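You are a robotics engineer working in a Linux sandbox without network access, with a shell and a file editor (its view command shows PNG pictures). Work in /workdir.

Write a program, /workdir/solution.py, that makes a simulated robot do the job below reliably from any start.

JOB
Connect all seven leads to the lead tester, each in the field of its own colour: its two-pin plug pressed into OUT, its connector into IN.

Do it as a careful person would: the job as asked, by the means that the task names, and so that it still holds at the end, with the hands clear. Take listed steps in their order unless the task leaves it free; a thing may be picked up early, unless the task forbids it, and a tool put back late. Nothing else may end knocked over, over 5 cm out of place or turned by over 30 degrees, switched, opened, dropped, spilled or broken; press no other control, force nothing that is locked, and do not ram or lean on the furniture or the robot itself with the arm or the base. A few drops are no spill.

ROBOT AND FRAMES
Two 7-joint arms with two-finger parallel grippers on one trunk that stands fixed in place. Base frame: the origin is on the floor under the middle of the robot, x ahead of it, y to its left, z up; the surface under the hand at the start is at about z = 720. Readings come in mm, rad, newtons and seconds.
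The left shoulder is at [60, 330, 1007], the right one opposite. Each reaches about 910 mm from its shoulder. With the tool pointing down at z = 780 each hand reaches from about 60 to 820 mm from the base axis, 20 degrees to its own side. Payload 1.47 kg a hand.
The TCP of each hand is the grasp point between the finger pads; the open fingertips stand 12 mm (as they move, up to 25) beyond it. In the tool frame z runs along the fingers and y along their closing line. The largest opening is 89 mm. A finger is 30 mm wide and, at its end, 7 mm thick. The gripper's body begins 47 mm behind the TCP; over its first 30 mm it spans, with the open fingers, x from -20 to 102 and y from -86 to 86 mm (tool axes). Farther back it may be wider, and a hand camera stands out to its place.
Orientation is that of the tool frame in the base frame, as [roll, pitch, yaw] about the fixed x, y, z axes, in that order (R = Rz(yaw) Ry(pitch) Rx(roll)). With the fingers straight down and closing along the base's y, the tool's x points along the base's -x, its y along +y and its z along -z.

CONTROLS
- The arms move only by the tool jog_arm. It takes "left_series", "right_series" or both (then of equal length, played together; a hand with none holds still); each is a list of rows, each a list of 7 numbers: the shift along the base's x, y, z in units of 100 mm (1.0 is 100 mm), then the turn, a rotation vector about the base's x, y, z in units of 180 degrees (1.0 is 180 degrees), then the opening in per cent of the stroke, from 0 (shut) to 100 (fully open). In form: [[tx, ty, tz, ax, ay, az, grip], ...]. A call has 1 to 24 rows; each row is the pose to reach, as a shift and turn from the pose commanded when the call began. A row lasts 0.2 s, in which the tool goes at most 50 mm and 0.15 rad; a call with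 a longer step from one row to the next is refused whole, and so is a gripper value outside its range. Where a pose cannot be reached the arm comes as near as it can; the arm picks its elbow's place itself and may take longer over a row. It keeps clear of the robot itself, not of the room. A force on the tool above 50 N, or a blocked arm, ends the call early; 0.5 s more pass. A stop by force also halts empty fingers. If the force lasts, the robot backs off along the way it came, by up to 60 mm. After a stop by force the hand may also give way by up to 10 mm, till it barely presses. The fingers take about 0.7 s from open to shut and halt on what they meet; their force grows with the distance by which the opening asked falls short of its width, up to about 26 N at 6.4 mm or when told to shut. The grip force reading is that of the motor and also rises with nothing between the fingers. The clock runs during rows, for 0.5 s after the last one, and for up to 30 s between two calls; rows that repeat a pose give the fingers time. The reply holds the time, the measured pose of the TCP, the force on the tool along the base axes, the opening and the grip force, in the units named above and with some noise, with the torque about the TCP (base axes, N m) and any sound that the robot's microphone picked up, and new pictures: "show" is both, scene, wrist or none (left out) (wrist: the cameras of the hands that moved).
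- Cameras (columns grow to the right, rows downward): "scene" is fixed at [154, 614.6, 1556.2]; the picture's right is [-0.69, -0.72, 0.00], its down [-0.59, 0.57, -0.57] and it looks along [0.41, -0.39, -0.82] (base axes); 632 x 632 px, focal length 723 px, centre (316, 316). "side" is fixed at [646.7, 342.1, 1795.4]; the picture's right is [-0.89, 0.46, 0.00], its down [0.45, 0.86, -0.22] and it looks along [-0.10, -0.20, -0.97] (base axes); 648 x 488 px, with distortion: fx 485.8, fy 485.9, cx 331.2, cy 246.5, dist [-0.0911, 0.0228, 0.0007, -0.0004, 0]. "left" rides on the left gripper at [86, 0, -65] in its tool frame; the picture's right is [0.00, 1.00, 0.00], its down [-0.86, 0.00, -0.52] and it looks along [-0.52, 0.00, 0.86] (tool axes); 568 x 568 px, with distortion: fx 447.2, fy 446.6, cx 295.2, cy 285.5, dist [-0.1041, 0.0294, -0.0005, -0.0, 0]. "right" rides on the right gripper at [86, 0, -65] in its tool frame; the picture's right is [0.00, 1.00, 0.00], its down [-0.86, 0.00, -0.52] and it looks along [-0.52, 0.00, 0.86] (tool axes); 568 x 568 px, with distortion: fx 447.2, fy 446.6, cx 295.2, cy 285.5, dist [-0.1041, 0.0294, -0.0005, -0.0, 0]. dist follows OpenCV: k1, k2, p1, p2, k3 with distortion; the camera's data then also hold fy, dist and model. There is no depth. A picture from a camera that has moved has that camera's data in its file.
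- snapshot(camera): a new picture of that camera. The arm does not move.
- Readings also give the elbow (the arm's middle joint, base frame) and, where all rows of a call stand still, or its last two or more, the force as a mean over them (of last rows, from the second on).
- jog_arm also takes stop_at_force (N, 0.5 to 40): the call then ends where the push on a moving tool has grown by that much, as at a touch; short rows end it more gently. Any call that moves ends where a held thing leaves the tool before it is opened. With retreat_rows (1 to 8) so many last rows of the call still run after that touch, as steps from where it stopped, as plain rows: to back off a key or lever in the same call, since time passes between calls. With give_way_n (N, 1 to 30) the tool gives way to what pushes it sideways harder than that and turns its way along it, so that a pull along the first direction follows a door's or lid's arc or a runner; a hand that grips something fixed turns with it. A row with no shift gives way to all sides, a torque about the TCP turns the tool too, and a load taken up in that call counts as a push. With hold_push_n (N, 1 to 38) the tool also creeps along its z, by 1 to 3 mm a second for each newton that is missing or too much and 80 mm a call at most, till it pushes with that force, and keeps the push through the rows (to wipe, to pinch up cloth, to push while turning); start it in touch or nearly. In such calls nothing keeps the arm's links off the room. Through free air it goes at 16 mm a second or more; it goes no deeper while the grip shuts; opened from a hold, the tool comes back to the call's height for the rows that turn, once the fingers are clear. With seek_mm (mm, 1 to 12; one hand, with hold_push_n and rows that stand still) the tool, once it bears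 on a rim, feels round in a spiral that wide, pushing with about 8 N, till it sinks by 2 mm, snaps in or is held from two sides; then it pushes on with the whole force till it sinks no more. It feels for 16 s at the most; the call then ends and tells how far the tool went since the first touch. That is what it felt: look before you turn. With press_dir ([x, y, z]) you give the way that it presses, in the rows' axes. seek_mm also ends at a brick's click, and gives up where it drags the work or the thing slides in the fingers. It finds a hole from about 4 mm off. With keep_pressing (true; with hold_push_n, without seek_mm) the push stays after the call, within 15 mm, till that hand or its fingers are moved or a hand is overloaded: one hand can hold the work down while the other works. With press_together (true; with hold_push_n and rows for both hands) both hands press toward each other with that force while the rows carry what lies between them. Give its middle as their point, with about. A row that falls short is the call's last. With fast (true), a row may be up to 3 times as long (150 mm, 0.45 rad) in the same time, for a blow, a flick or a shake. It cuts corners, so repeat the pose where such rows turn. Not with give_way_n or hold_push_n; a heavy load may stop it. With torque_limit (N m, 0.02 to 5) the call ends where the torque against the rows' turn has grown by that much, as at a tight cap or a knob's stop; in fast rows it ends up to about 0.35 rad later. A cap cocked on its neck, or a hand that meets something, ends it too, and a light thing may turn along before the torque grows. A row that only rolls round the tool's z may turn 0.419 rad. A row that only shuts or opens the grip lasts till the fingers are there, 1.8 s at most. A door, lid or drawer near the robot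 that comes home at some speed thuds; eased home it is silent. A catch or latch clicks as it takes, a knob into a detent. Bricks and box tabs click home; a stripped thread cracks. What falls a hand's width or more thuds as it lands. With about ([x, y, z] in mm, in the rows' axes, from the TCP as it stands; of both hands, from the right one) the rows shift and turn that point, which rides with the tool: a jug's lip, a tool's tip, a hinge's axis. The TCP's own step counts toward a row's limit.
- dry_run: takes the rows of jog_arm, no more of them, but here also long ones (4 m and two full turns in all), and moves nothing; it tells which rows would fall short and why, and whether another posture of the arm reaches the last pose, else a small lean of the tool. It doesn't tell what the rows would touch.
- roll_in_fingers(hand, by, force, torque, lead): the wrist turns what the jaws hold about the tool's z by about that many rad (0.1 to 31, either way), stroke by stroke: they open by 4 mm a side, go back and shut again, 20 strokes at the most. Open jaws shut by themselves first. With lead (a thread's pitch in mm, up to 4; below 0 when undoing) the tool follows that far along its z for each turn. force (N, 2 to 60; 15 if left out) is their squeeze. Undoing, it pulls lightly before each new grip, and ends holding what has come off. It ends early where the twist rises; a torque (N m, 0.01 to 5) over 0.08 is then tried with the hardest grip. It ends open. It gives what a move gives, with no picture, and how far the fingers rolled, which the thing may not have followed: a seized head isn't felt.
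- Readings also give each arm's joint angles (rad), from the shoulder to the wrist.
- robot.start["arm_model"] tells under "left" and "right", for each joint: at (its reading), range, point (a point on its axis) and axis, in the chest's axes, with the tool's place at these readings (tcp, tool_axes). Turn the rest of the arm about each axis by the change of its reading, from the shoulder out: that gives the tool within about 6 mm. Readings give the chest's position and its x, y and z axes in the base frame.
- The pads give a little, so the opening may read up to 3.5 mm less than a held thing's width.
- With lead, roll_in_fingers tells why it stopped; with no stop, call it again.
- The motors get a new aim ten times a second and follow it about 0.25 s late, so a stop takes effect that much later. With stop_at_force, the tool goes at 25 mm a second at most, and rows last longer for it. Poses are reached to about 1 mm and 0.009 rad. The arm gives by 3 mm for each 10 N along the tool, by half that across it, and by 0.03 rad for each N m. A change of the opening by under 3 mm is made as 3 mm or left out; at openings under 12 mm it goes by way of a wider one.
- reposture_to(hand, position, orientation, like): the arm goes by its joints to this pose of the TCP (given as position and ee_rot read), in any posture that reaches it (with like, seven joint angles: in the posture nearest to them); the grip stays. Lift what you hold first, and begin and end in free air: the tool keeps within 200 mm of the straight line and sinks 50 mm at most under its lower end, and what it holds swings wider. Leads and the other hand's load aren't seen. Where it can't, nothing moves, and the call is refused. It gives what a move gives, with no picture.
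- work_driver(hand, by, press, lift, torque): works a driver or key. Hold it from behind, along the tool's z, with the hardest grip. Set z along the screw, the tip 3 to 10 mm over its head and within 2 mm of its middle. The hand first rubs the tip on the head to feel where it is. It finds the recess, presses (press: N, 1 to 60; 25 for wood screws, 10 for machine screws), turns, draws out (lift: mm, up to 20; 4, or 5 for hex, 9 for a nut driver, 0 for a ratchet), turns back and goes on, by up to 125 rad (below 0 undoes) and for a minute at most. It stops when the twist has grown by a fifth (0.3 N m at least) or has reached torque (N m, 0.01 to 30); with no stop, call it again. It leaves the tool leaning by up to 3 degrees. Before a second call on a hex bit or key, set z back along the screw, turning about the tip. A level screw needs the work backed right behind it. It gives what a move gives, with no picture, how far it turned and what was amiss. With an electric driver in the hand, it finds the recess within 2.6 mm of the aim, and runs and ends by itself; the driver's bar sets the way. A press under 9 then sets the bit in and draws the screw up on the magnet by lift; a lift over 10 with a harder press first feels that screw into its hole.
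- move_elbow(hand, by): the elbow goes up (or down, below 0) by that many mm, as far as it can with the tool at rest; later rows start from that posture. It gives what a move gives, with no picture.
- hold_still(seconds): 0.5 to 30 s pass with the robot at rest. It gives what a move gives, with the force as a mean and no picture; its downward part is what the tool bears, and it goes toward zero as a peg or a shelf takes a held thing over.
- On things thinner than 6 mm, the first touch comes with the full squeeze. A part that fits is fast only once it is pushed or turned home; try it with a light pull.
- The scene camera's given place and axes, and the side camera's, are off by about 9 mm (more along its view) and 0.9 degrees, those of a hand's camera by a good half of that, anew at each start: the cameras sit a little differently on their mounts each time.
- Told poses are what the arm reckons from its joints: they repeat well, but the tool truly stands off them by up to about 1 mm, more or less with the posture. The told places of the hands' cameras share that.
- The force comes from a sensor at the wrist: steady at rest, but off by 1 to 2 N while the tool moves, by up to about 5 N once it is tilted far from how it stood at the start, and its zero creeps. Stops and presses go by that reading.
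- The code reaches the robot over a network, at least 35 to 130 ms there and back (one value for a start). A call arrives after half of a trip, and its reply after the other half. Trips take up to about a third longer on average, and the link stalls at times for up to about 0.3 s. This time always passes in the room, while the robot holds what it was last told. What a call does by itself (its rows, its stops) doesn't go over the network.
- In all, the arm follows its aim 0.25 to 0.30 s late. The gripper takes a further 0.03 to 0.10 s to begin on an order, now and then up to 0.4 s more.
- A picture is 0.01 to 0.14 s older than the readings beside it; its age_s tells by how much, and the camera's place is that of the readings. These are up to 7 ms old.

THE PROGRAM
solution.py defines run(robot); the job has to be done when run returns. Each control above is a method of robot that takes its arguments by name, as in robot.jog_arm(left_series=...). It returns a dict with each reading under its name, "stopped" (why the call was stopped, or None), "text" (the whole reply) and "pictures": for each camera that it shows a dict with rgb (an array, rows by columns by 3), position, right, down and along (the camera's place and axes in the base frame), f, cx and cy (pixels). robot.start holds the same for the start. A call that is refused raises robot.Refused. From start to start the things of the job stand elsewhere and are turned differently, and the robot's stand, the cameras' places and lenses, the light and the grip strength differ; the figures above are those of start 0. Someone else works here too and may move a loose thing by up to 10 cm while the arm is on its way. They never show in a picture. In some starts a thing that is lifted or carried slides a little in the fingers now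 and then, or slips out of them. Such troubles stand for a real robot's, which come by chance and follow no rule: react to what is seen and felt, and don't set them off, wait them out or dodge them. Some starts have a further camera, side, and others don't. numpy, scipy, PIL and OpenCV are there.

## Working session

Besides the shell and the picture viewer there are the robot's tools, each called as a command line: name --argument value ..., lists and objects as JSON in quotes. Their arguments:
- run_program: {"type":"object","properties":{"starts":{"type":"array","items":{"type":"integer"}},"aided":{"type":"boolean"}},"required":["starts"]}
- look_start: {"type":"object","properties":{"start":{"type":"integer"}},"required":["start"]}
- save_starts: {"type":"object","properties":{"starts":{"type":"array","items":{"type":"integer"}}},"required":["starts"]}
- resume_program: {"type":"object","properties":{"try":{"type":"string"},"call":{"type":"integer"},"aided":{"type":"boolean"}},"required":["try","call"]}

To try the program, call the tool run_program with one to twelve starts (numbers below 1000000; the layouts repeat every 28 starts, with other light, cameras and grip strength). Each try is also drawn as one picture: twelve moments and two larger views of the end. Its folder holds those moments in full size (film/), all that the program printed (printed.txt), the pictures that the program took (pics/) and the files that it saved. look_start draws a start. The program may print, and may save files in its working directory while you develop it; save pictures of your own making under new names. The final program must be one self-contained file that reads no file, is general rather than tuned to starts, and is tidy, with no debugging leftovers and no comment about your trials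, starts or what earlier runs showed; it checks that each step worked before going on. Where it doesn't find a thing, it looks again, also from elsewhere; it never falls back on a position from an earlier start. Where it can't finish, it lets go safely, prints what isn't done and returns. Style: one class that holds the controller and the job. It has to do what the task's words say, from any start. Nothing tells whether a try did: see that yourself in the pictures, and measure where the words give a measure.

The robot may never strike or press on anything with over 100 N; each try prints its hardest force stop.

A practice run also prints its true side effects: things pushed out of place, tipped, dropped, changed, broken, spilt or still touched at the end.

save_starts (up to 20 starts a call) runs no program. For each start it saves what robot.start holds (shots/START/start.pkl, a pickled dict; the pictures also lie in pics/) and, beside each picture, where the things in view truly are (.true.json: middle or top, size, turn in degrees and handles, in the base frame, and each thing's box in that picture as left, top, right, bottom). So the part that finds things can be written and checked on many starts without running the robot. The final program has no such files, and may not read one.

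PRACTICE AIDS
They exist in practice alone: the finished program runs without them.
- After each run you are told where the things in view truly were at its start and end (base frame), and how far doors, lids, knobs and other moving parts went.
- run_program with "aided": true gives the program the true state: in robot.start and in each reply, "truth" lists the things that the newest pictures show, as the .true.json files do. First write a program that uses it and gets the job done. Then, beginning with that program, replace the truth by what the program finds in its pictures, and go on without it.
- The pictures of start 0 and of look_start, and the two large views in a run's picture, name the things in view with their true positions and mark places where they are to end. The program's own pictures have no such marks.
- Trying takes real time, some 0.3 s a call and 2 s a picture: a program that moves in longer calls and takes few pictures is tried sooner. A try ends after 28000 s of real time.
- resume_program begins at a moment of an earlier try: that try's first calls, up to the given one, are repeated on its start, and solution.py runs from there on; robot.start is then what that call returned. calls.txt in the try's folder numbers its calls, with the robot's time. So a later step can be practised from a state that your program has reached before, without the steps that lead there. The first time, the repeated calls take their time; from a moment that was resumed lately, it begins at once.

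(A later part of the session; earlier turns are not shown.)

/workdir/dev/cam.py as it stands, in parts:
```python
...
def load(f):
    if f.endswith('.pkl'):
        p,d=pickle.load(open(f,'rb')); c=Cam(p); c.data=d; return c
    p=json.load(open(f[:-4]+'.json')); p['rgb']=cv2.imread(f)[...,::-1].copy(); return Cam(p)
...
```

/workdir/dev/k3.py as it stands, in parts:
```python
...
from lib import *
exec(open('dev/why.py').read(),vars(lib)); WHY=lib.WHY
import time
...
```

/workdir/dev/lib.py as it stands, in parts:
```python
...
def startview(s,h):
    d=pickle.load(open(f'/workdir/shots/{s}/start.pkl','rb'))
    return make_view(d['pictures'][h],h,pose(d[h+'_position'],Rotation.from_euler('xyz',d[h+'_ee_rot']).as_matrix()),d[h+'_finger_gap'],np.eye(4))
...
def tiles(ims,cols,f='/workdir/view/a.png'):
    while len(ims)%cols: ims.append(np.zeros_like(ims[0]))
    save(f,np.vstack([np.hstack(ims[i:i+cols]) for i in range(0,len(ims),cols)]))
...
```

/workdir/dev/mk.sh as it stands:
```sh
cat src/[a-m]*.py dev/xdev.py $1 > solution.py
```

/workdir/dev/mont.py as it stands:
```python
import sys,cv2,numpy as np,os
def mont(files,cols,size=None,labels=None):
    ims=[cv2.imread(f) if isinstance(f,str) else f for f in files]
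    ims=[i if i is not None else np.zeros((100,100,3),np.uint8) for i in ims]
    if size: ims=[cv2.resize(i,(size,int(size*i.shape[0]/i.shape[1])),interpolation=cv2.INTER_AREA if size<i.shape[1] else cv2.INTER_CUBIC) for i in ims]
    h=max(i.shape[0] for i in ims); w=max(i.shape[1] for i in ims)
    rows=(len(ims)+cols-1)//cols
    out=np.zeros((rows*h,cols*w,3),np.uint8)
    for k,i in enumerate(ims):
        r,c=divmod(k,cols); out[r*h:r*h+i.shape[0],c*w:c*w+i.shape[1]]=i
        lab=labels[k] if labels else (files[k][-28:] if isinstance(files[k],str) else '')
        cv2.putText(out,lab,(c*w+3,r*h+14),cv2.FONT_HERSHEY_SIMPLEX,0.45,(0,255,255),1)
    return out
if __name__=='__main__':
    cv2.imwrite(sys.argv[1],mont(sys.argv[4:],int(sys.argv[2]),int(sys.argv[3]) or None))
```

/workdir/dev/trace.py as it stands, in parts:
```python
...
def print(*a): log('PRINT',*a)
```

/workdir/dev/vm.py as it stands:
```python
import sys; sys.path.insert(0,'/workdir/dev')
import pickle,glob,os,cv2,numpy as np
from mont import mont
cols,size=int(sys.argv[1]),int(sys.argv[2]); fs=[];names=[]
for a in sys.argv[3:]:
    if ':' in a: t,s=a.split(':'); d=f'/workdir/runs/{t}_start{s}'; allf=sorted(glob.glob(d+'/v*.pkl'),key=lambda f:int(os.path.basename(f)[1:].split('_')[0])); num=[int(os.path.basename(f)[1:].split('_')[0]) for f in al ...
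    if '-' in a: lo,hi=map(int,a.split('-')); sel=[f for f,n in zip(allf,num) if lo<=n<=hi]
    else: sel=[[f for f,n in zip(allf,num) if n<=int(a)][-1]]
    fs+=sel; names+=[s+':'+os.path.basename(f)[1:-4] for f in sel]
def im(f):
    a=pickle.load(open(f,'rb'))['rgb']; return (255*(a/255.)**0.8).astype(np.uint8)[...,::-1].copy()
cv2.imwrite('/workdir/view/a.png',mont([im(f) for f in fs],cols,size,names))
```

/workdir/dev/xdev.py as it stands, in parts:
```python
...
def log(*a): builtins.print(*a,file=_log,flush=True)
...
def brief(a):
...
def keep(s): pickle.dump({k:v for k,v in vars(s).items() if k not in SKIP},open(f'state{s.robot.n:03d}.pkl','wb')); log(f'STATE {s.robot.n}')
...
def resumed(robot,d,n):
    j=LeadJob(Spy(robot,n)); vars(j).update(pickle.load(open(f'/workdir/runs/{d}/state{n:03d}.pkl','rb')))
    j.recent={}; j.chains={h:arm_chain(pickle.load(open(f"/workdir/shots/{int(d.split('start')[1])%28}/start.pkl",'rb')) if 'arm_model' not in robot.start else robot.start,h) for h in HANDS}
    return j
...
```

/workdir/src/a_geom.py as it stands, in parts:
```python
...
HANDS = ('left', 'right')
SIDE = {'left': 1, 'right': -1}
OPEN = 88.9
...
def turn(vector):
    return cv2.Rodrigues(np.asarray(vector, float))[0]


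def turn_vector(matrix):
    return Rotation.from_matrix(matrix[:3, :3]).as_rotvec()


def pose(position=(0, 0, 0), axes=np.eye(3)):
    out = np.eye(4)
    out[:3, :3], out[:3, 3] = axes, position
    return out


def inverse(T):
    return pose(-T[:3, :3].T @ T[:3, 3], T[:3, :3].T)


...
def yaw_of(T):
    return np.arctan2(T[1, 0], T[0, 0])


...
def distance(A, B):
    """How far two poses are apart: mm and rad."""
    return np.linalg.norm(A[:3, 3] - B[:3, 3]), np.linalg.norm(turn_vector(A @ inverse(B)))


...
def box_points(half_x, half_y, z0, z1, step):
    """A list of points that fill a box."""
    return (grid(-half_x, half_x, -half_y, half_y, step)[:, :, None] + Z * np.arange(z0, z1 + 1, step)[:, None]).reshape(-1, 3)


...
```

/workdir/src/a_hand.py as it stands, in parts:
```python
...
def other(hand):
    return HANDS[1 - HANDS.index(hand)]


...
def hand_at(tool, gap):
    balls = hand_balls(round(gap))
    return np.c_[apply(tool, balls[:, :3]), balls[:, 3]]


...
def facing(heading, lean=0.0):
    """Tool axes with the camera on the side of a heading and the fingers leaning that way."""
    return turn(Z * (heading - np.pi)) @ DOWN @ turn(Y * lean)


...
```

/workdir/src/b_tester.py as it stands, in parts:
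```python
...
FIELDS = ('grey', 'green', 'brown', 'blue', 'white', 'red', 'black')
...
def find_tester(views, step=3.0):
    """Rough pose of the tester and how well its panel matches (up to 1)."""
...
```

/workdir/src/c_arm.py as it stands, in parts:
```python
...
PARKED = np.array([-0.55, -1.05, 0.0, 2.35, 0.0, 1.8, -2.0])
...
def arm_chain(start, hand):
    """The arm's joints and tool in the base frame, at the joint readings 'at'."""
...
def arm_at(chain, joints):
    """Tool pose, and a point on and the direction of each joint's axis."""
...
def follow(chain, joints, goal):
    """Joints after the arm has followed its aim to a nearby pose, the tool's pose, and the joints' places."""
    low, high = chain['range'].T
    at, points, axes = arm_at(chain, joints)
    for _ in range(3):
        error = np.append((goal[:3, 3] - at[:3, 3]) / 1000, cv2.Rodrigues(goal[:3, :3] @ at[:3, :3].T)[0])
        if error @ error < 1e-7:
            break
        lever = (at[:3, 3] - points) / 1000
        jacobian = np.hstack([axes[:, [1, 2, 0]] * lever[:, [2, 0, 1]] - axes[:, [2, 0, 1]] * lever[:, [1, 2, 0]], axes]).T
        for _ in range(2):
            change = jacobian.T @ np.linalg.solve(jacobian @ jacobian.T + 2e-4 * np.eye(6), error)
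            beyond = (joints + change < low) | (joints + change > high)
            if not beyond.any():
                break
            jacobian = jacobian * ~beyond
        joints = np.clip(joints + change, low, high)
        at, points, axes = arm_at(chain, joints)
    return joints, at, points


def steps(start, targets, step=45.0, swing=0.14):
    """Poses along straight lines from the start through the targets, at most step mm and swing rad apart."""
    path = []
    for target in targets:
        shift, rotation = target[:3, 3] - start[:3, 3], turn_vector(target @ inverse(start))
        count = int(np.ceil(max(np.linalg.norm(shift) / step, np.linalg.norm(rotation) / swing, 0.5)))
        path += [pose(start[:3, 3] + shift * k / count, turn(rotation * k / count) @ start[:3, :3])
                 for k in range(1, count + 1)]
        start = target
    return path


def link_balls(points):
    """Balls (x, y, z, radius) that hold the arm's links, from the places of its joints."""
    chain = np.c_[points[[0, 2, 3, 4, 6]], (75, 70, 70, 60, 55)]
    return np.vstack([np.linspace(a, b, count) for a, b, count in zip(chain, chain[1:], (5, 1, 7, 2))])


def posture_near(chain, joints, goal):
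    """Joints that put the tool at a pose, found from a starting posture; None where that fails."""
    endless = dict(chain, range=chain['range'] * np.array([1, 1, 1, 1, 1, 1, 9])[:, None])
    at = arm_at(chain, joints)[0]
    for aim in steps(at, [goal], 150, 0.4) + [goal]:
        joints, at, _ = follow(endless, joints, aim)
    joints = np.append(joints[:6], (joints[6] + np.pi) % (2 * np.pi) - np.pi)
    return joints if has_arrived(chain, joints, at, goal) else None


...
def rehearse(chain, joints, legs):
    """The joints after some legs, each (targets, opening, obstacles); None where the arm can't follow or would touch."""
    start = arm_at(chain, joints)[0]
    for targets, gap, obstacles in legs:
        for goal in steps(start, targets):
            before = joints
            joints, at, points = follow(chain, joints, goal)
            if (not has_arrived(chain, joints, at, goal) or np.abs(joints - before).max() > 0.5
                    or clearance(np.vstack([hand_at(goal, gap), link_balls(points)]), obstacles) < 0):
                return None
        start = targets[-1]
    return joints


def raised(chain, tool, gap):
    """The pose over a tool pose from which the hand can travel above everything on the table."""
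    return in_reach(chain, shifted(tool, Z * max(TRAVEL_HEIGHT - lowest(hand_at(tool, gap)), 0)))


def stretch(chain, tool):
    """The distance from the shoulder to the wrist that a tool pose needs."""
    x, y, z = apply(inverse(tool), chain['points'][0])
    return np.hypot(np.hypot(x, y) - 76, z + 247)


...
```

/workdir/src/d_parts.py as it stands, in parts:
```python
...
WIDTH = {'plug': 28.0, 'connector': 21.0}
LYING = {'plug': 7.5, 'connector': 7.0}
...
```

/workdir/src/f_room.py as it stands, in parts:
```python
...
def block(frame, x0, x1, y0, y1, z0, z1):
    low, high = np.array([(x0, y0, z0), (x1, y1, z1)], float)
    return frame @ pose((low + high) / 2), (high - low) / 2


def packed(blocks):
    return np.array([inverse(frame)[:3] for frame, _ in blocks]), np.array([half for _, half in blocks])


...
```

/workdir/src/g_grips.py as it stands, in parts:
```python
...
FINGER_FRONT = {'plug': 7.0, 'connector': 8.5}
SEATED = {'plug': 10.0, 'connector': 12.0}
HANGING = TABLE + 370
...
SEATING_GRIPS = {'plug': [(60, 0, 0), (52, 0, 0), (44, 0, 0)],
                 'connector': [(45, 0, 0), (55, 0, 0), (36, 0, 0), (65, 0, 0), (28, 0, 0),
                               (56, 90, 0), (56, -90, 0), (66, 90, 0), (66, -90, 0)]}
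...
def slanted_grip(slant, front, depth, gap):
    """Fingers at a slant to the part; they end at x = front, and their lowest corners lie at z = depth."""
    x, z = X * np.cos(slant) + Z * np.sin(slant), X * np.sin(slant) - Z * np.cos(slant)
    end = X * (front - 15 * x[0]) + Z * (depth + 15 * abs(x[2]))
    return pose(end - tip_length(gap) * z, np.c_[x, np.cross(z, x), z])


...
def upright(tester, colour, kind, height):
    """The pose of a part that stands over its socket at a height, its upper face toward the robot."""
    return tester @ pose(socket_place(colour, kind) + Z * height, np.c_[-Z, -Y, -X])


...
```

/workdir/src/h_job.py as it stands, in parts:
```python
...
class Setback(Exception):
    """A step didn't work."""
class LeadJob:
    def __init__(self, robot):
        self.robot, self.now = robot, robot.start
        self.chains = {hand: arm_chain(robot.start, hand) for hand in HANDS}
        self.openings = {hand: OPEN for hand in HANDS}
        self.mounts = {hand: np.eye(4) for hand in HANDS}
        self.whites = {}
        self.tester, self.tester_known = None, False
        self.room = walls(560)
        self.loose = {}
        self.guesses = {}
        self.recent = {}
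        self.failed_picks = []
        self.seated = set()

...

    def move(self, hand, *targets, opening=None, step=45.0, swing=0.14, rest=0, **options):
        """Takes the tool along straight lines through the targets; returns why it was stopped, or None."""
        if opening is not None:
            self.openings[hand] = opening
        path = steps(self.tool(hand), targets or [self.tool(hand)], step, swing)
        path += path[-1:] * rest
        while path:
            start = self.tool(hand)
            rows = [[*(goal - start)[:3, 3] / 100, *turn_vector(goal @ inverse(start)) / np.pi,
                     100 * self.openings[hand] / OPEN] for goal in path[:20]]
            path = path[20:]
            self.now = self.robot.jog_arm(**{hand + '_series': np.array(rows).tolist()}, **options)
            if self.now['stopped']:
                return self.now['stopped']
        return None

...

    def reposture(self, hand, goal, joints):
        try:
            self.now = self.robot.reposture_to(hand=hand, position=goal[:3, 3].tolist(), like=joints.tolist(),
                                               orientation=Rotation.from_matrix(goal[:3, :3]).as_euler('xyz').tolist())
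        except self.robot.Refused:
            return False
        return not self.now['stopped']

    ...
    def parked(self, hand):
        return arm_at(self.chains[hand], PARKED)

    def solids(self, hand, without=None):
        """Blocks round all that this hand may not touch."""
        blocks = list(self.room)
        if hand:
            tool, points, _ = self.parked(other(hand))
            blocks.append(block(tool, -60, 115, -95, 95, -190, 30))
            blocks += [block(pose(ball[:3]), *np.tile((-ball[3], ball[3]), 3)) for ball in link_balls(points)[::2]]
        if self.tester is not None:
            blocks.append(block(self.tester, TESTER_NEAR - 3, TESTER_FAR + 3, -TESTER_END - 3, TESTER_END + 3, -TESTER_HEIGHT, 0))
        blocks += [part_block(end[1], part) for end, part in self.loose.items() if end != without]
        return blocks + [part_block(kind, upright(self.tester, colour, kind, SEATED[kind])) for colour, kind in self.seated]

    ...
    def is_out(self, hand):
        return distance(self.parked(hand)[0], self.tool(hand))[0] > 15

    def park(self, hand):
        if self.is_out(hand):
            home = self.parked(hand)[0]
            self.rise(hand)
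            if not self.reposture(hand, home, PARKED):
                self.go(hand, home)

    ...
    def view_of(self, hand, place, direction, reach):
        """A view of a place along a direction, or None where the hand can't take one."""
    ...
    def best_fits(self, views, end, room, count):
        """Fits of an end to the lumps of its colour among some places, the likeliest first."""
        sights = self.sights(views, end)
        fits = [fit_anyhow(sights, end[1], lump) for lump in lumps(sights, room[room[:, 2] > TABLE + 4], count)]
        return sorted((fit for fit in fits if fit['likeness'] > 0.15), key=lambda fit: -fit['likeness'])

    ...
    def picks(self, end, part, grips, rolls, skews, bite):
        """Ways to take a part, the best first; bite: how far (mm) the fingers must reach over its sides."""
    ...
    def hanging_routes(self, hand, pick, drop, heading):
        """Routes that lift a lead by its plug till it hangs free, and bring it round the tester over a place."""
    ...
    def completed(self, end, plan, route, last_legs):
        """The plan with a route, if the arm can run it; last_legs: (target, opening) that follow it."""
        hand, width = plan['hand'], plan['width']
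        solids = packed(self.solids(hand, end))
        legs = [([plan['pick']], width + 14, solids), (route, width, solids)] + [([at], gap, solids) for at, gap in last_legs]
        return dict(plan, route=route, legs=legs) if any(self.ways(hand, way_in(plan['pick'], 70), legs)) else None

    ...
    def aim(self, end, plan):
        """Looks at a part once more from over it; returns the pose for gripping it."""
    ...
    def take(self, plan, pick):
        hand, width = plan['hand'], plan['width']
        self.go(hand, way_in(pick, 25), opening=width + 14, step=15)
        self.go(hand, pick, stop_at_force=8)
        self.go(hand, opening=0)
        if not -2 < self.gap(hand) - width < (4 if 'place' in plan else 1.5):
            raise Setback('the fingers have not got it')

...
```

View /workdir/view/a.png

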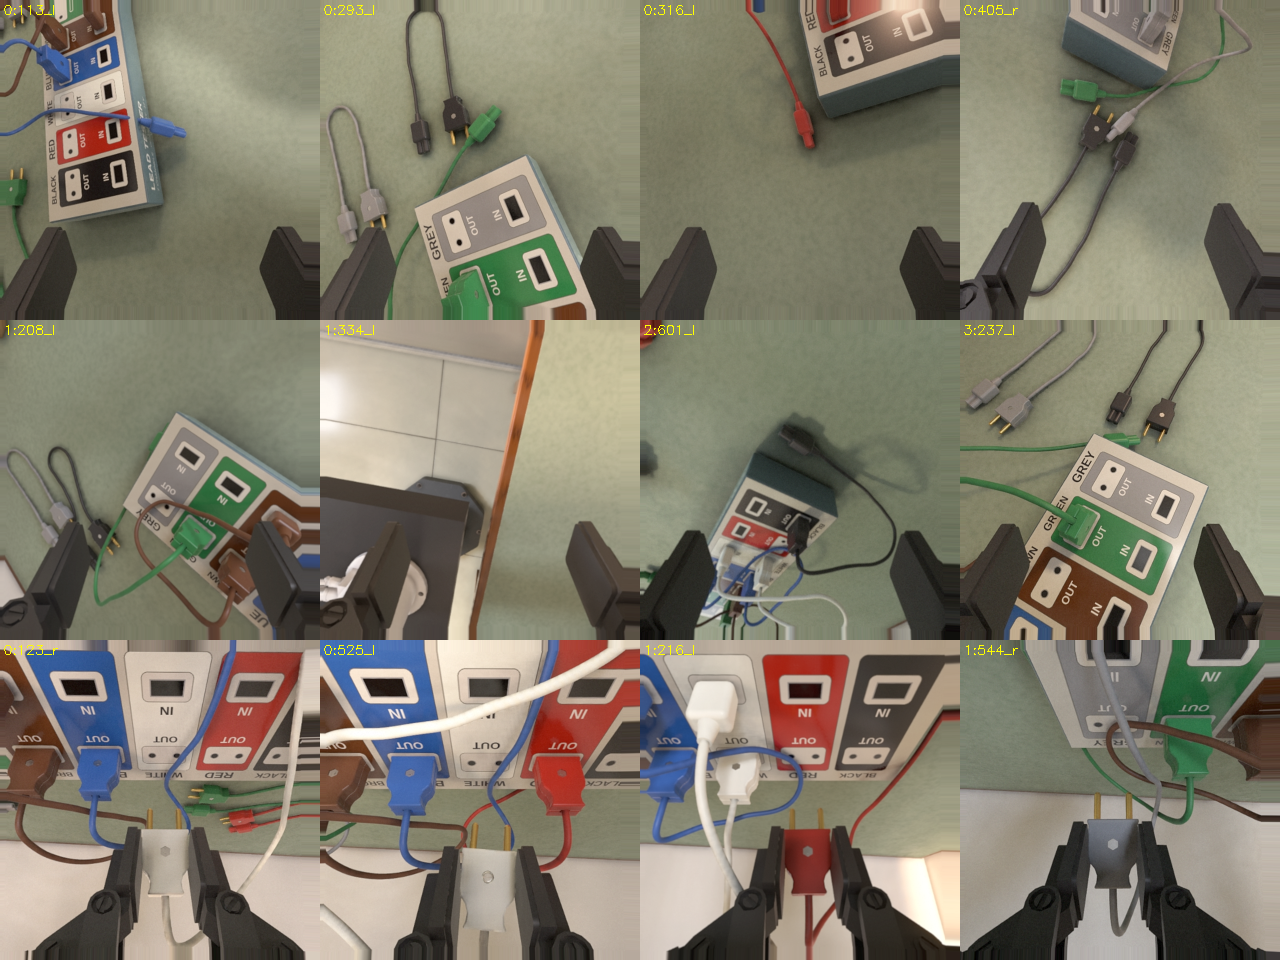

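```bash
cd /workdir && grep -m1 -B7 -A1 "#43 " runs/016_start3/log.txt | cut -c1-420; echo; grep -m1 -B1 -A9 ">advance red" runs/016_start3/log.txt | cut -c1-260; echo; grep -B8 -m1 "#620 " runs/016_start2/log.txt | cut -c1-260; python3 - <<'E'
import sys; sys.path.insert(0,'dev')
from lib import *
for s in range(4):
    f=sorted(glob.glob(f'runs/016_start{s}/state*.pkl'),key=lambda f:int(f.split('state')[1][:-4]))[0]; st=pickle.load(open(f,'rb'))
    print(s,f,st['tester'][:3,3],np.degrees(yaw_of(st['tester'])),[(b[0][:3,3].round(),b[1].round()) for b in st['room'][1:2]+st['room'][4:]])
E
python3 dev/vm.py 4 320 016:3 43 246 1-9 016:2 620 016:3 956
```

```text
>aim (blue,plug) plan(left pick [502.2 335.5 746.4] x=[ -1 -50  87] z=[ -2 -87 -50] grip [-22.    0.   18.9] x=[50  0 87] z=[ 87   0 -50] w=28.0 cost=1.8)
    #38 jog l n=5 t=59 real=2.5/44 p=[502.1, 335.7, 816.7] F=[0.4, -0.4, -0.4] gap=88.8 q=[-1.087, 0.649, 0.723, 2.068, 0.585, 1.124, -2.377]
    #39 look left plug:[502.0, 311.0, 727.0] yaw 178.0 tilt 90 connector:[554.0, 312.0, 727.0] yaw 178.0 tilt 90
<aim <[502.  335.1 746.4] x=[ -1 -50  87] z=[ -2 -87 -50]> [3.2s]
    #40 jog l n=4 t=62 real=0.5/45 p=[501.8, 334.1, 775.7] F=[0.7, -0.1, -0.7] gap=42.4 q=[-0.958, 0.71, 0.586, 2.039, 0.621, 1.094, -2.461] the left forearm leant on something, up to 45 N hardest press of base, trunk or arm so far: 45 N stops so far: 1 stopped in row 4 (left hand): the arm was blocked (forearm on something outside); the commanded pose is now the measured one
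    #41 jog l n=1 t=63 real=0.2/45 p=[501.7, 333.7, 775.9] F=[0.5, -0.2, -0.6] gap=56.4 q=[-0.958, 0.71, 0.588, 2.039, 0.621, 1.094, -2.461] hardest press of base, trunk or arm so far: 45 N stops so far: 1
    #42 jog l n=4 t=64 real=0.3/46 p=[501.0, 333.7, 836.2] F=[0.3, 0.1, -0.2] gap=56.4 q=[-1.005, 0.555, 0.635, 2.066, 0.66, 1.196, -2.403] hardest press of base, trunk or arm so far: 45 N stops so far: 1
    #43 jog l n=5 t=66 real=0.5/46 p=[501.5, 333.9, 1019.2] F=[0.5, 0.1, -0.6] gap=88.8 q=[-1.105, 0.194, 0.696, 1.946, 0.787, 1.59, -2.203] hardest press of base, trunk or arm so far: 45 N stops so far: 1
<advance SETBACK stopped in row 4 (left hand): the arm was blocked (forearm on something outside); the commanded pose is now the measured one

PRINT green lead: the hands cannot get at it
>advance red
STATE 237
>aim (red,plug) plan(left pick [825.8 285.7 752.2] x=[37 86 34] z=[ 27  25 -93] grip [ 1.4  0.  24.9] x=[-94   0  34] z=[-34   0 -94] w=28.0 cost=8.8 place [450.7 110.8 728.5])
    #238 jog l n=20 t=375 real=2.2/206 p=[767.2, 292.1, 1024.2] F=[0.2, 1.4, -0.5] gap=88.8 q=[0.346, 0.703, -0.365, 1.018, -0.049, 1.199, 1.248] hardest press of base, trunk or arm so far: 55 N stops so far: 10
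    #239 jog l n=5 t=376 real=0.5/206 p=[817.9, 289.7, 823.5] F=[1.0, 1.1, 0.7] gap=88.8 q=[0.284, 1.079, -0.325, 0.934, -0.01, 0.915, 1.309] hardest press of base, trunk or arm so far: 55 N stops so far: 10
    #240 look left plug:[830.0, 283.0, 727.0] yaw 168.0 tilt 90 connector:[881.0, 274.0, 727.0] yaw 168.0 tilt 90
<aim <[826.3 284.  752.2] x=[38 86 34] z=[ 27  25 -93]> [3.4s]
    #241 jog l n=4 t=378 real=0.4/207 p=[822.5, 286.8, 774.1] F=[0.3, 1.6, -0.4] gap=42.0 q=[0.272, 1.18, -0.314, 0.888, -0.007, 0.859, 1.318] hardest press of base, trunk or arm so far: 55 N stops so far: 10
    #242 jog l n=1 t=380 real=0.4/208 p=[826.0, 283.9, 752.2] F=[0.4, 1.5, 0.1] gap=42.0 q=[0.264, 1.25, -0.312, 0.82, -0.003, 0.857, 1.328] hardest press of base, trunk or arm so far: 55 N stops so far: 10
    #243 jog l n=1 t=380 real=0.4/208 p=[825.8, 283.7, 752.6] F=[0.0, 1.4, 0.2] gap=32.8 q=[0.262, 1.251, -0.311, 0.812, -0.003, 0.867, 1.325] hardest press of base, trunk or arm so far: 55 N stops so far: 10

    #614 jog r n=4 t=1157 real=0.7/667 p=[459.9, -292.4, 1028.0] F=[-0.2, -0.3, -0.2] gap=88.7 q=[0.267, -0.414, -0.513, 2.419, 0.731, 1.079, -2.012]
    #615 rep r n=0 t=1161 real=0.9/668 p=[505.1, -175.8, 1012.5] F=[0.0, -0.5, -0.3] gap=88.7 q=[0.424, -0.023, -0.091, 1.936, -0.002, 1.225, 0.792]
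    #616 jog r n=5 t=1162 real=0.4/668 p=[506.2, -176.3, 815.9] F=[0.0, 0.1, 0.2] gap=88.7 q=[0.508, 0.243, -0.18, 2.218, 0.07, 0.689, 0.728]
    #617 look right
      anyhow 3 plug [ 508.  -177.5  727.5] fit(like=0.76 score=2764 lying=True [ 507.8 -176.9  727.5] x=[ 90 -44   0] z=[  0   0 100])
<aim <[ 505.1 -175.6  745.8] x=[ 90 -44   0] z=[   0    0 -100]> [3.0s]
    #618 jog r n=4 t=1164 real=0.4/670 p=[504.2, -176.2, 770.3] F=[0.1, -0.2, -0.2] gap=41.6 q=[0.497, 0.342, -0.161, 2.241, 0.103, 0.565, 0.712]
    #619 jog r n=1 t=1166 real=0.4/670 p=[505.0, -174.7, 757.7] F=[-0.4, -0.2, 0.8] gap=41.6 q=[0.494, 0.377, -0.154, 2.238, 0.11, 0.536, 0.709] stopped in row 1 (right hand): the force on the tool changed by as much as was asked; the commanded pose now lies o
    #620 jog r n=1 t=1167 real=0.3/670 p=[504.9, -174.7, 757.7] F=[0.0, -0.1, -0.4] gap=55.7 q=[0.494, 0.377, -0.154, 2.238, 0.11, 0.536, 0.709]
0 runs/016_start0/state036.pkl [581.02 145.56 774.89] 9.691034468715428 [(array([ 500., 1105., 1250.]), array([1000.,  395., 1250.])), (array([ 858., -655.,  804.]), array([153., 106.,  84.])), (array([ 715., -445.,  746.]), array([23., 23., 26.])), (array([ 710., -502.,  741.]), array([16., 18., 21.])), (array([ 708., -382.,  744.]), array([20., 20., 24.])), (array([ 708., -565.,  744.]), array([23., 20., 24.])), (array([ 598., -458.,  783.]), array([76., 76., 63.])), (array([ 570., -685.,  764.]), array([123.,  48.,  44.]))]
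1 runs/016_start1/state037.pkl [550.01 165.27 775.07] 11.801896112978548 [(array([ 500., 1108., 1250.]), array([1000.,  392., 1250.])), (array([ 858., -652.,  804.]), array([156., 106.,  84.])), (array([ 715., -445.,  746.]), array([23., 23., 26.])), (array([ 712., -502.,  744.]), array([20., 20., 24.])), (array([ 708., -382.,  744.]), array([20., 20., 24.])), (array([ 708., -565.,  744.]), array([23., 20., 24.])), (array([ 597., -457.,  783.]), array([75., 75., 63.])), (array([ 572., -632.,  765.]), array([70., 50., 45.])), (array([ 538., -755.,  741.]), array([18., 16., 21.]))]
2 runs/016_start2/state037.pkl [556.92  86.61 775.79] -1.3839876373544089 [(array([ 500., 1082., 1250.]), array([1000.,  418., 1250.])), (array([ 855., -680.,  802.]), array([128., 103.,  82.])), (array([ 712., -495.,  744.]), array([23., 20., 24.])), (array([ 712., -558.,  744.]), array([20., 20., 24.])), (array([ 708., -432.,  744.]), array([20., 20., 24.])), (array([ 712., -622.,  748.]), array([26., 26., 28.])), (array([ 572., -662.,  762.]), array([45., 55., 42.])), (array([ 597., -510.,  783.]), array([78., 75., 63.])), (array([ 545., -765.,  746.]), array([43., 23., 26.]))]
3 runs/016_start3/state037.pkl [669.57  37.35 775.97] -0.8981896953756063 [(array([ 500., 1060., 1250.]), array([1000.,  440., 1250.])), (array([ 912., -702.,  804.]), array([106., 106.,  84.])), (array([ 768., -605.,  744.]), array([23., 20., 24.])), (array([ 768., -545.,  746.]), array([23., 26., 26.])), (array([ 762., -485.,  746.]), array([23., 26., 26.])), (array([ 765., -670.,  750.]), array([28., 28., 30.])), (array([ 625., -712.,  764.]), array([50., 48., 44.])), (array([ 650., -560.,  785.]), array([78., 78., 65.]))]
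```

View /workdir/view/a.png

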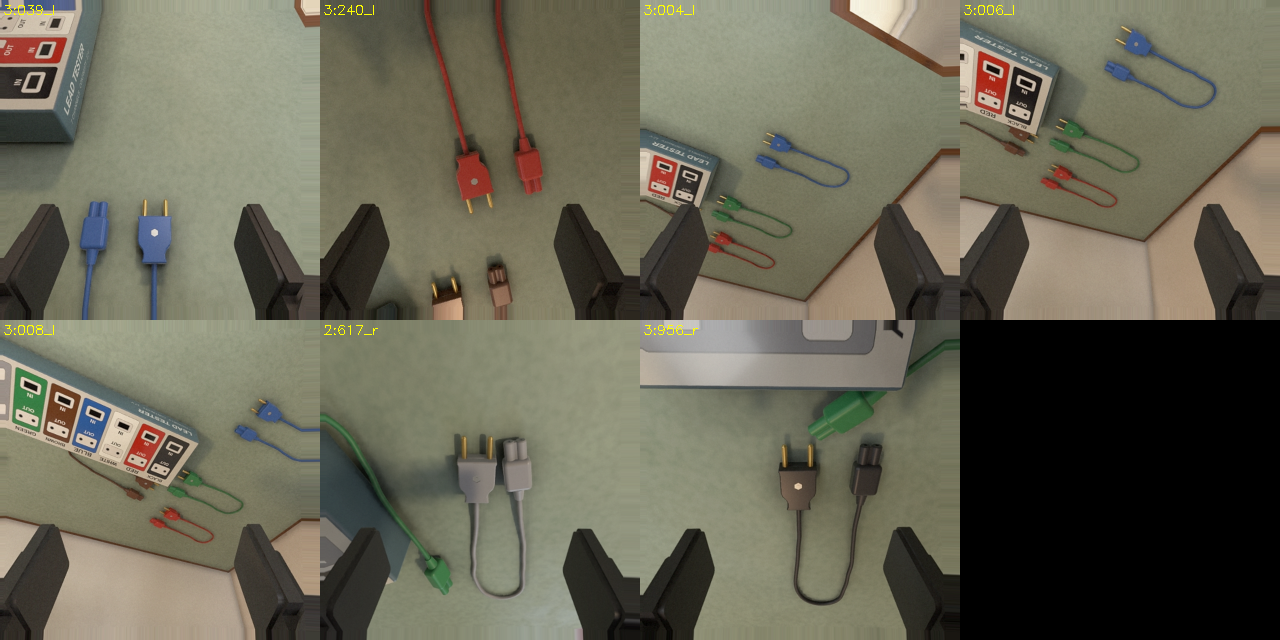

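```bash
cd /workdir && cat > dev/k5.py <<'E'
import sys; sys.path.insert(0,'dev')
from lib import *
st=pickle.load(open('shots/3/start.pkl','rb')); ch=arm_chain(st,'left')
for q in ([-1.087, 0.649, 0.723, 2.068, 0.585, 1.124, -2.377],[-0.958, 0.71, 0.586, 2.039, 0.621, 1.094, -2.461]):
    T,p,a=arm_at(ch,np.array(q)); print(T[:3,3]); print(p.round())
print(ch['range'])
out={}
for s in range(28):
    T,m=find_tester([startview(s,h) for h in HANDS]); out[s]=T
    print(s,T[:2,3].round(),round(np.degrees(yaw_of(T))),round(m,2),end=' | ')
pickle.dump(out,open('dev/testers.pkl','wb'))
E
python3 dev/k5.py; grep -h "leant\|blocked" runs/016_start3/log.txt | grep -o "q=.*N hard" | cut -c1-150; python3 -c "
import json;print([ (t['name'],t.get('centre'),t.get('size')) for t in json.load(open('shots/3/pics/000_scene.true.json'))][:20])" 2>&1 | cut -c1-600; ls shots/3/pics
```

```text
[501.74 335.31 816.7 ]
[[  60.  330. 1007.]
 [  60.  330. 1007.]
 [ 142.  487. 1241.]
 [ 188.  498. 1217.]
 [ 453.  522.  988.]
 [ 453.  522.  988.]
 [ 504.  465.  892.]]
[501.27 334.71 775.53]
[[  60.  330. 1007.]
 [  60.  330. 1007.]
 [ 170.  486. 1229.]
 [ 213.  497. 1201.]
 [ 458.  519.  951.]
 [ 458.  519.  951.]
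 [ 505.  464.  851.]]
[[-3.05  3.05]
 [-2.02  2.06]
 [-3.05  3.05]
 [-0.05  3.16]
 [-3.05  3.05]
 [-1.66  3.11]
 [-3.05  3.05]]
0 [587. 146.] 8 0.66 | 1 [550. 172.] 12 0.63 | 2 [557.  87.] -2 0.79 | 3 [666.  33.] 0 0.78 | 4 [624.  -9.] 4 0.72 | 5 [606.  74.] -16 0.6 | 6 [601. 113.] -4 0.66 | 7 [609.  64.] 4 0.69 | 8 [571.  48.] 0 0.82 | 9 [592. 120.] 8 0.65 | 10 [593.  66.] 6 0.71 | 11 [552.  47.] 8 0.45 | 12 [601.  78.] 12 0.66 | 13 [543.  81.] 12 0.65 | 14 [564.  84.] 8 0.74 | 15 [602. 114.] -6 0.71 | 16 [575.  75.] 16 0.75 | 17 [636.  37.] 4 0.67 | 18 [561. 115.] 6 0.69 | 19 [605. 117.] -4 0.68 | 20 [577.   7.] -10 0.82 | 21 [644.  94.] -14 0.41 | 22 [572.  88.] -10 0.47 | 23 [676. 287.] -28 0.3 | 24 [591.  67.] -16 0.79 | 25 [640.  84.] -6 0.46 | 26 [601. -28.] 0 0.66 | 27 [623.  46.] -2 0.78 | q=[-0.958, 0.71, 0.586, 2.039, 0.621, 1.094, -2.461] the left forearm leant on something, up to 45 N hard
q=[-1.023, 0.756, 0.656, 2.042, 0.571, 1.056, -2.433] the left forearm leant on something, up to 11 N hard
q=[-0.93, 0.738, 0.56, 2.028, 0.63, 1.075, -2.484] the left forearm leant on something, up to 43 N hard
q=[-0.97, 0.805, 0.606, 2.018, 0.571, 1.031, -2.456] the left forearm leant on something, up to 27 N hard
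q=[-0.972, 0.803, 0.607, 2.021, 0.569, 1.03, -2.459] the left forearm leant on something, up to 24 N hard
q=[-0.979, 0.791, 0.613, 2.03, 0.574, 1.04, -2.454] the left forearm leant on something, up to 34 N hard
q=[-0.991, 0.686, 0.628, 2.053, 0.616, 1.101, -2.438] the left forearm leant on something, up to 30 N hard
q=[-0.981, 0.712, 0.616, 2.054, 0.611, 1.073, -2.454] the left forearm leant on something, up to 39 N hard
q=[-0.981, 0.703, 0.614, 2.056, 0.62, 1.086, -2.45] the left forearm leant on something, up to 44 N hard
q=[-1.044, 0.752, 0.681, 2.051, 0.553, 1.045, -2.414] the left forearm leant on something, up to 35 N hard
q=[-0.951, 0.721, 0.588, 2.049, 0.623, 1.07, -2.47] the left forearm leant on something, up to 56 N hard
q=[-0.935, 0.754, 0.571, 2.042, 0.623, 1.054, -2.492] the left forearm leant on something, up to 53 N hard
q=[-1.042, 0.754, 0.679, 2.053, 0.555, 1.044, -2.414] the left forearm leant on something, up to 33 N hard
q=[-0.951, 0.723, 0.586, 2.051, 0.623, 1.068, -2.471] the left forearm leant on something, up to 57 N hard
q=[-0.92, 0.752, 0.552, 2.033, 0.632, 1.061, -2.498] the left forearm leant on something, up to 50 N hard
Traceback (most recent call last):
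  File "<string>", line 2, in <module>
    import json;print([ (t['name'],t.get('centre'),t.get('size')) for t in json.load(open('shots/3/pics/000_scene.true.json'))][:20])
                         ~^^^^^^^^
TypeError: string indices must be integers, not 'str'
000_left.json
000_left.png
000_left.true.json
000_right.json
000_right.png
000_right.true.json
000_scene.json
000_scene.png
000_scene.true.json
000_side.json
000_side.png
000_side.true.json
```

```bash
cd /workdir && cat > dev/k6.py <<'E'
import sys; sys.path.insert(0,'dev')
from lib import *
st=pickle.load(open('shots/3/start.pkl','rb')); ch=arm_chain(st,'left')
T,p,a=arm_at(ch,np.array([-0.958, 0.71, 0.586, 2.039, 0.621, 1.094, -2.461])); print(a)
ims=[]
for s,cam in ((3,'side'),(0,'side'),(3,'scene'),(0,'scene')):
    st=pickle.load(open(f'shots/{s}/start.pkl','rb')); pic=st['pictures'].get(cam) or st['pictures']['scene']
    im=np.ascontiguousarray(pic['rgb']).copy(); R=np.array([pic[k] for k in ('right','down','along')])
    def pr(x):
        q=(np.atleast_2d(x)-pic['position'])@R.T
        K=np.array([[pic['f'],0,pic['cx']],[0,pic.get('fy',pic['f']),pic['cy']],[0,0,1]])
        return cv2.projectPoints(q,np.zeros(3),np.zeros(3),K,np.array(pic.get('dist',np.zeros(5)),float))[0][:,0],q[:,2]
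    for h in HANDS:
        ch=arm_chain(st,h); T,p,a=arm_at(ch,np.array(st[h+'_joint angles']))
        for b in link_balls(p):
            u,d=pr(b[:3])
            if d[0]>50 and np.abs(u).max()<2000: cv2.circle(im,tuple(u[0].astype(int)),int(b[3]*pic['f']/d[0]),(255,255,0),1)
        for k in (3,5):
            u,d=pr([p[k],p[k]+100*a[k],p[k]-100*a[k]]); u=np.clip(u,-3000,3000).astype(int)
            cv2.line(im,tuple(u[0]),tuple(u[1]),(255,0,0),2); cv2.line(im,tuple(u[0]),tuple(u[2]),(0,0,255),2)
    ims.append(cv2.resize(im,(640,int(640*im.shape[0]/im.shape[1]))))
ims=[np.pad(i,((0,640-len(i)),(0,0),(0,0))) for i in ims]
tiles(ims,2)
E
python3 dev/k6.py
```

```text
[[ 0.    0.   -1.  ]
 [-0.82  0.57  0.  ]
 [-0.37 -0.53 -0.76]
 [-0.44  0.82 -0.36]
 [-0.56  0.06  0.83]
 [-0.77  0.34 -0.54]
 [ 0.02  0.86  0.51]]
```

View /workdir/view/a.png

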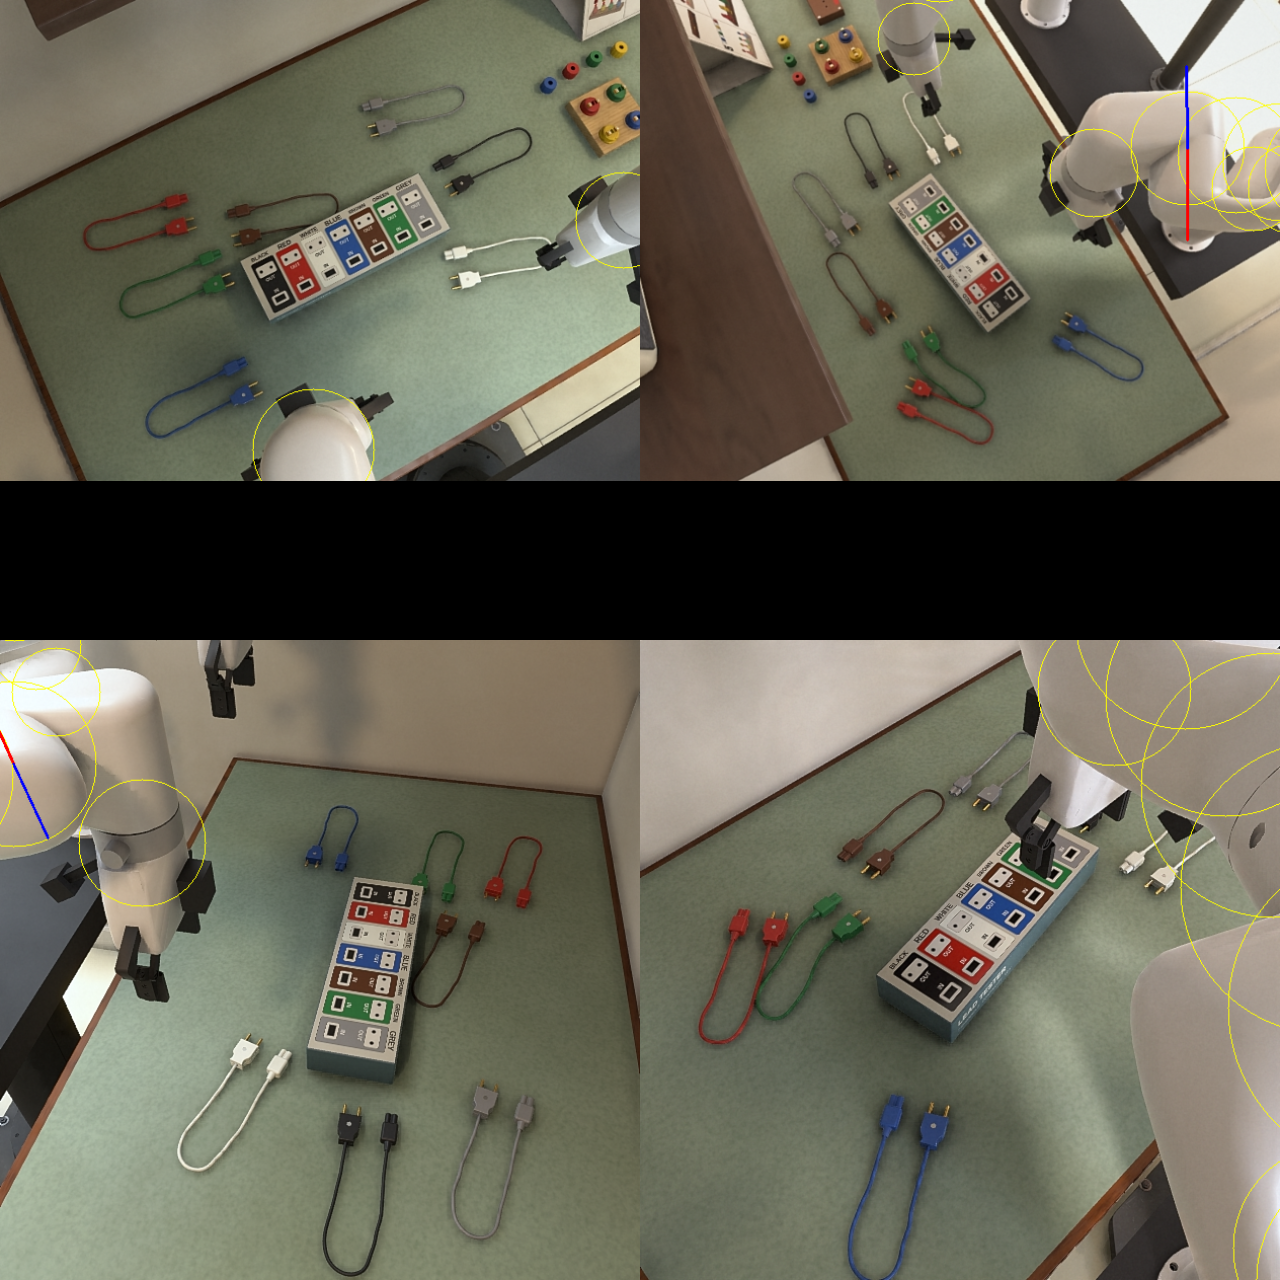

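```bash
cd /workdir && cp -r src src_onehand && cat > dev/k7.py <<'E'
import sys; sys.path.insert(0,'dev')
from lib import *
T=pickle.load(open('dev/testers.pkl','rb')); del T[23]
st=pickle.load(open('shots/3/start.pkl','rb')); ch={h:arm_chain(st,h) for h in HANDS}
def need(t,c,k,h,sl): return stretch(ch[h],upright(t,c,k,SEATED[k])@slanted_grip(np.radians(sl),FINGER_FRONT[k],-LYING[k],WIDTH[k]))
for s,t in T.items():
    row=[]
    for c in FIELDS:
        row.append('/'.join(f"{max(need(t,c,'plug',h,52),need(t,c,'connector',other(h),45)):.0f}" for h in HANDS))
    print(s,' '.join(row))
E
python3 dev/k7.py
```

```text
0 446/425 411/450 423/478 457/509 492/542 530/577 569/614
1 416/418 384/442 414/470 448/501 483/533 521/568 560/605
2 430/382 397/391 382/426 422/464 464/502 507/543 550/584
3 552/501 520/466 490/472 463/501 478/531 514/564 551/599
4 568/526 530/486 494/447 460/436 428/463 439/493 475/525
5 425/392 405/433 444/475 490/518 535/561 581/605 628/650
6 436/409 408/442 434/478 474/516 516/555 559/595 602/636
7 504/459 469/420 435/443 417/472 452/503 489/537 527/573
8 476/431 440/392 407/407 392/440 431/476 471/513 513/552
9 467/424 431/437 407/464 439/493 473/525 510/559 548/594
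10 499/457 461/417 426/429 402/458 436/488 472/522 510/557
11 493/459 453/415 414/386 376/413 392/444 428/477 466/512
12 518/481 478/438 440/441 404/464 432/490 464/519 498/550
13 476/444 434/400 394/399 368/425 401/454 436/486 473/521
14 473/434 434/393 397/419 394/448 428/479 465/513 504/549
15 429/410 403/445 441/482 482/521 525/561 569/603 613/645
16 516/486 474/441 432/418 392/438 403/462 432/489 465/519
17 542/497 506/458 473/448 442/474 448/503 483/535 519/568
18 442/399 405/411 387/440 423/473 460/507 499/543 540/581
19 437/415 409/448 440/484 480/522 522/561 565/601 608/642
20 475/422 445/389 417/397 396/435 439/475 483/516 527/558
21 447/433 433/471 476/512 520/553 564/595 609/638 655/682
22 412/372 385/410 416/450 460/492 505/534 550/578 596/621
24 419/376 398/417 429/459 475/502 521/546 567/590 614/635
25 477/423 451/455 442/489 481/525 522/563 564/603 606/643
26 553/510 516/470 481/432 448/412 417/443 426/476 464/511
27 505/454 473/419 444/447 429/479 467/514 506/550 546/588
```

```bash
cd /workdir && python3 - <<'E'
p='src/c_arm.py'; s=open(p).read()
a=s.index("def steps("); b=s.index("def posture_near(")
s=s[:a]+'''def step_count(start, target, step, swing):
    return int(np.ceil(max(*np.divide(distance(start, target), (step, swing)), 0.5)))


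def between(start, target, share):
    return pose(start[:3, 3] + (target - start)[:3, 3] * share, turn(turn_vector(target @ inverse(start)) * share) @ start[:3, :3])


def steps(start, targets, step=45.0, swing=0.14):
    """Poses along straight lines from the start through the targets, at most step mm and swing rad apart."""
    return [at[0] for at in joint_steps([start], [[target] for target in targets], step, swing)]


def joint_steps(starts, stages, step=45.0, swing=0.14):
    """The same for tools that move together; each stage has a target for each of them."""
    path = []
    for targets in stages:
        count = max(step_count(*ends, step, swing) for ends in zip(starts, targets))
        path += [[between(*ends, k / count) for ends in zip(starts, targets)] for k in range(1, count + 1)]
        starts = targets
    return path


def link_balls(points, axes):
    """Balls (x, y, z, radius) that hold the arm's links, from the places and axes of its joints."""
    wrist = points[4]
    forearm, knuckle = wrist + axes[4] * ((points[3] - wrist) @ axes[4]), points[6] + axes[6] * ((wrist - points[6]) @ axes[6])
    places = [np.linspace(points[0], points[2], 5), np.linspace(forearm, wrist, 7), np.linspace(knuckle, points[6], 3)]
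    places += [middle + np.outer((-1, 1), axis) * 50 for middle, axis in
               ((points[2], axes[3]), (points[3], axes[3]), (forearm, axes[3]), (wrist, axes[5] * 0.8))]
    return np.c_[np.vstack(places), [65] * 5 + [55] * 7 + [50] * 3 + [58] * 6 + [52] * 2]


def arm_blocks(chain, joints, gap):
    """Blocks round an arm and its hand."""
    tool, points, axes = arm_at(chain, joints)
    half = 58 + 0.4 * gap
    return [block(tool, -20, 20, -gap / 2 - 25, gap / 2 + 25, -47, 27), block(tool, -55, 112, -half, half, -190, -40),
            *(block(pose(ball[:3]), *np.tile((-0.9 * ball[3], 0.9 * ball[3]), 3)) for ball in link_balls(points, axes))]


'''+s[b:]
s=s.replace('''    at, points, axes = arm_at(chain, joints)
    return joints, at, points
''','''    at, points, axes = arm_at(chain, joints)
    return joints, at, (points, axes)
''').replace("        at, points, axes = arm_at(chain, joints)\n    return joints, at, points","        at, points, axes = arm_at(chain, joints)\n    return joints, at, (points, axes)")
s=s.replace("joints, at, points = follow(chain, joints, goal)","joints, at, links = follow(chain, joints, goal)").replace("hand_at(goal, gap), link_balls(points)]","hand_at(goal, gap), link_balls(*links)]")
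s=s.replace("the tool's pose, and the joints' places.","the tool's pose, and the joints' places and axes.")
s=s.replace('''def raised(''','''def rehearse_together(chains, joints, gaps, stages, obstacles):
    """The same for both arms at once, which also have to keep clear of each other."""
    joints = list(joints)
    for goals in joint_steps([arm_at(*arm)[0] for arm in zip(chains, joints)], stages):
        for k in (0, 1):
            others = packed(obstacles + arm_blocks(chains[1 - k], joints[1 - k], gaps[1 - k]))
            joints[k] = rehearse(chains[k], joints[k], [([goals[k]], gaps[k], others)])
            if joints[k] is None:
                return None
    return joints


def raised(''')
open(p,'w').write(s)
p='dev/why.py'; s=open(p).read()
s=s.replace("joints, at, points = follow","joints, at, links = follow").replace("link_balls(points)","link_balls(*links)")
open(p,'w').write(s)

p='src/h_job.py'; s=open(p).read()
a=s.index("    def move("); b=s.index("    def reposture(")
s=s[:a]+'''    def drive(self, hands, stages, step=45.0, swing=0.14, rest=0, **options):
        """Takes tools along straight lines through stages of targets; returns why they were stopped, or None."""
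        path = joint_steps([self.tool(hand) for hand in hands], stages, step, swing)
        path += path[-1:] * rest
        for first in range(0, len(path), 20):
            series = {}
            for hand, goals in zip(hands, zip(*path[first:first + 20])):
                start = self.tool(hand)
                series[hand + '_series'] = np.array([[*(goal - start)[:3, 3] / 100, *turn_vector(goal @ inverse(start)) / np.pi,
                                                      100 * self.openings[hand] / OPEN] for goal in goals]).tolist()
            self.now = self.robot.jog_arm(**series, **options)
            if self.now['stopped']:
                return self.now['stopped']
        return None

    def move(self, hand, *targets, opening=None, **options):
        if opening is not None:
            self.openings[hand] = opening
        return self.drive([hand], [[target] for target in targets or [self.tool(hand)]], **options)

    def go(self, hand, *targets, **options):
        stopped = self.move(hand, *targets, **options)
        if stopped:
            raise Setback(stopped)

    def go_together(self, stages, **options):
        stopped = self.drive(HANDS, stages, **options)
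        if stopped:
            raise Setback(stopped)

'''+s[b:]
s=s.replace('''            tool, points, _ = self.parked(other(hand))
            blocks.append(block(tool, -60, 115, -95, 95, -190, 30))
            blocks += [block(pose(ball[:3]), *np.tile((-ball[3], ball[3]), 3)) for ball in link_balls(points)[::2]]
''','''            mate = other(hand)
            blocks += arm_blocks(self.chains[mate], *((self.joints(mate), 28) if mate in self.held else (PARKED, OPEN)))
''')
s=s.replace("        self.recent = {}\n","        self.recent = {}\n        self.held = {}\n",1)
s=s.replace("        if self.is_out(hand):\n            home","        if self.is_out(hand) and hand not in self.held:\n            home")
open(p,'w').write(s)
E
cat > dev/e10.py <<'E'
def scene(j,name):
    r=j.robot.snapshot(camera='scene')['pictures']['scene']['rgb']; pickle.dump({'rgb':cv2.resize(r,(640,640))},open(f'v{j.robot.n:03d}_s.pkl','wb'))
def station(hand,y=40): return pose((350,y+SIDE[hand]*40,HANGING+30),facing(SIDE[hand]*np.pi/2))
def fetch(j,c,A):
    end=(c,'plug'); j._colour=c
    for plan in j.picks(end,j.loose[end],SEATING_GRIPS['plug'],(0,),(0,),12):
        if plan['hand']!=A: continue
        for route in j.hanging_routes(A,plan['pick'],station(A)[:3,3],SIDE[A]*np.pi/2):
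            whole=j.completed(end,plan,route+[station(A)],[])
            if whole: break
        if whole: break
    pick=j.aim(end,whole); j.take(whole,pick); j.loose.pop((c,'connector'),None)
    j.held[A]=dict(whole,end=end); j.go(A,*whole['route'],step=35)
def run(robot):
    j=resumed(robot,'016_start0',36); j.held={}
    try:
        for c,A in (('blue','left'),):
            B=other(A); s=SIDE[B]; fetch(j,c,A)
            place=station(A)[:3,3]+(0,s*60,-300)
            vs=[]
            for d in ((0.5,-s*0.6,-0.7),(-0.4,-s*0.7,-0.7)):
                for k in range(3): vs.append(j.view_of(B,place,d,280))
            scene(j,0)
            for f in j.best_fits(vs[2::3],(c,'connector'),box_points(100,100,-90,100,5)+place,2): log(brief(f))
    except Exception: log(traceback.format_exc())
    keep(j)
E
sh dev/mk.sh dev/e10.py
```

```text
(no output)
```

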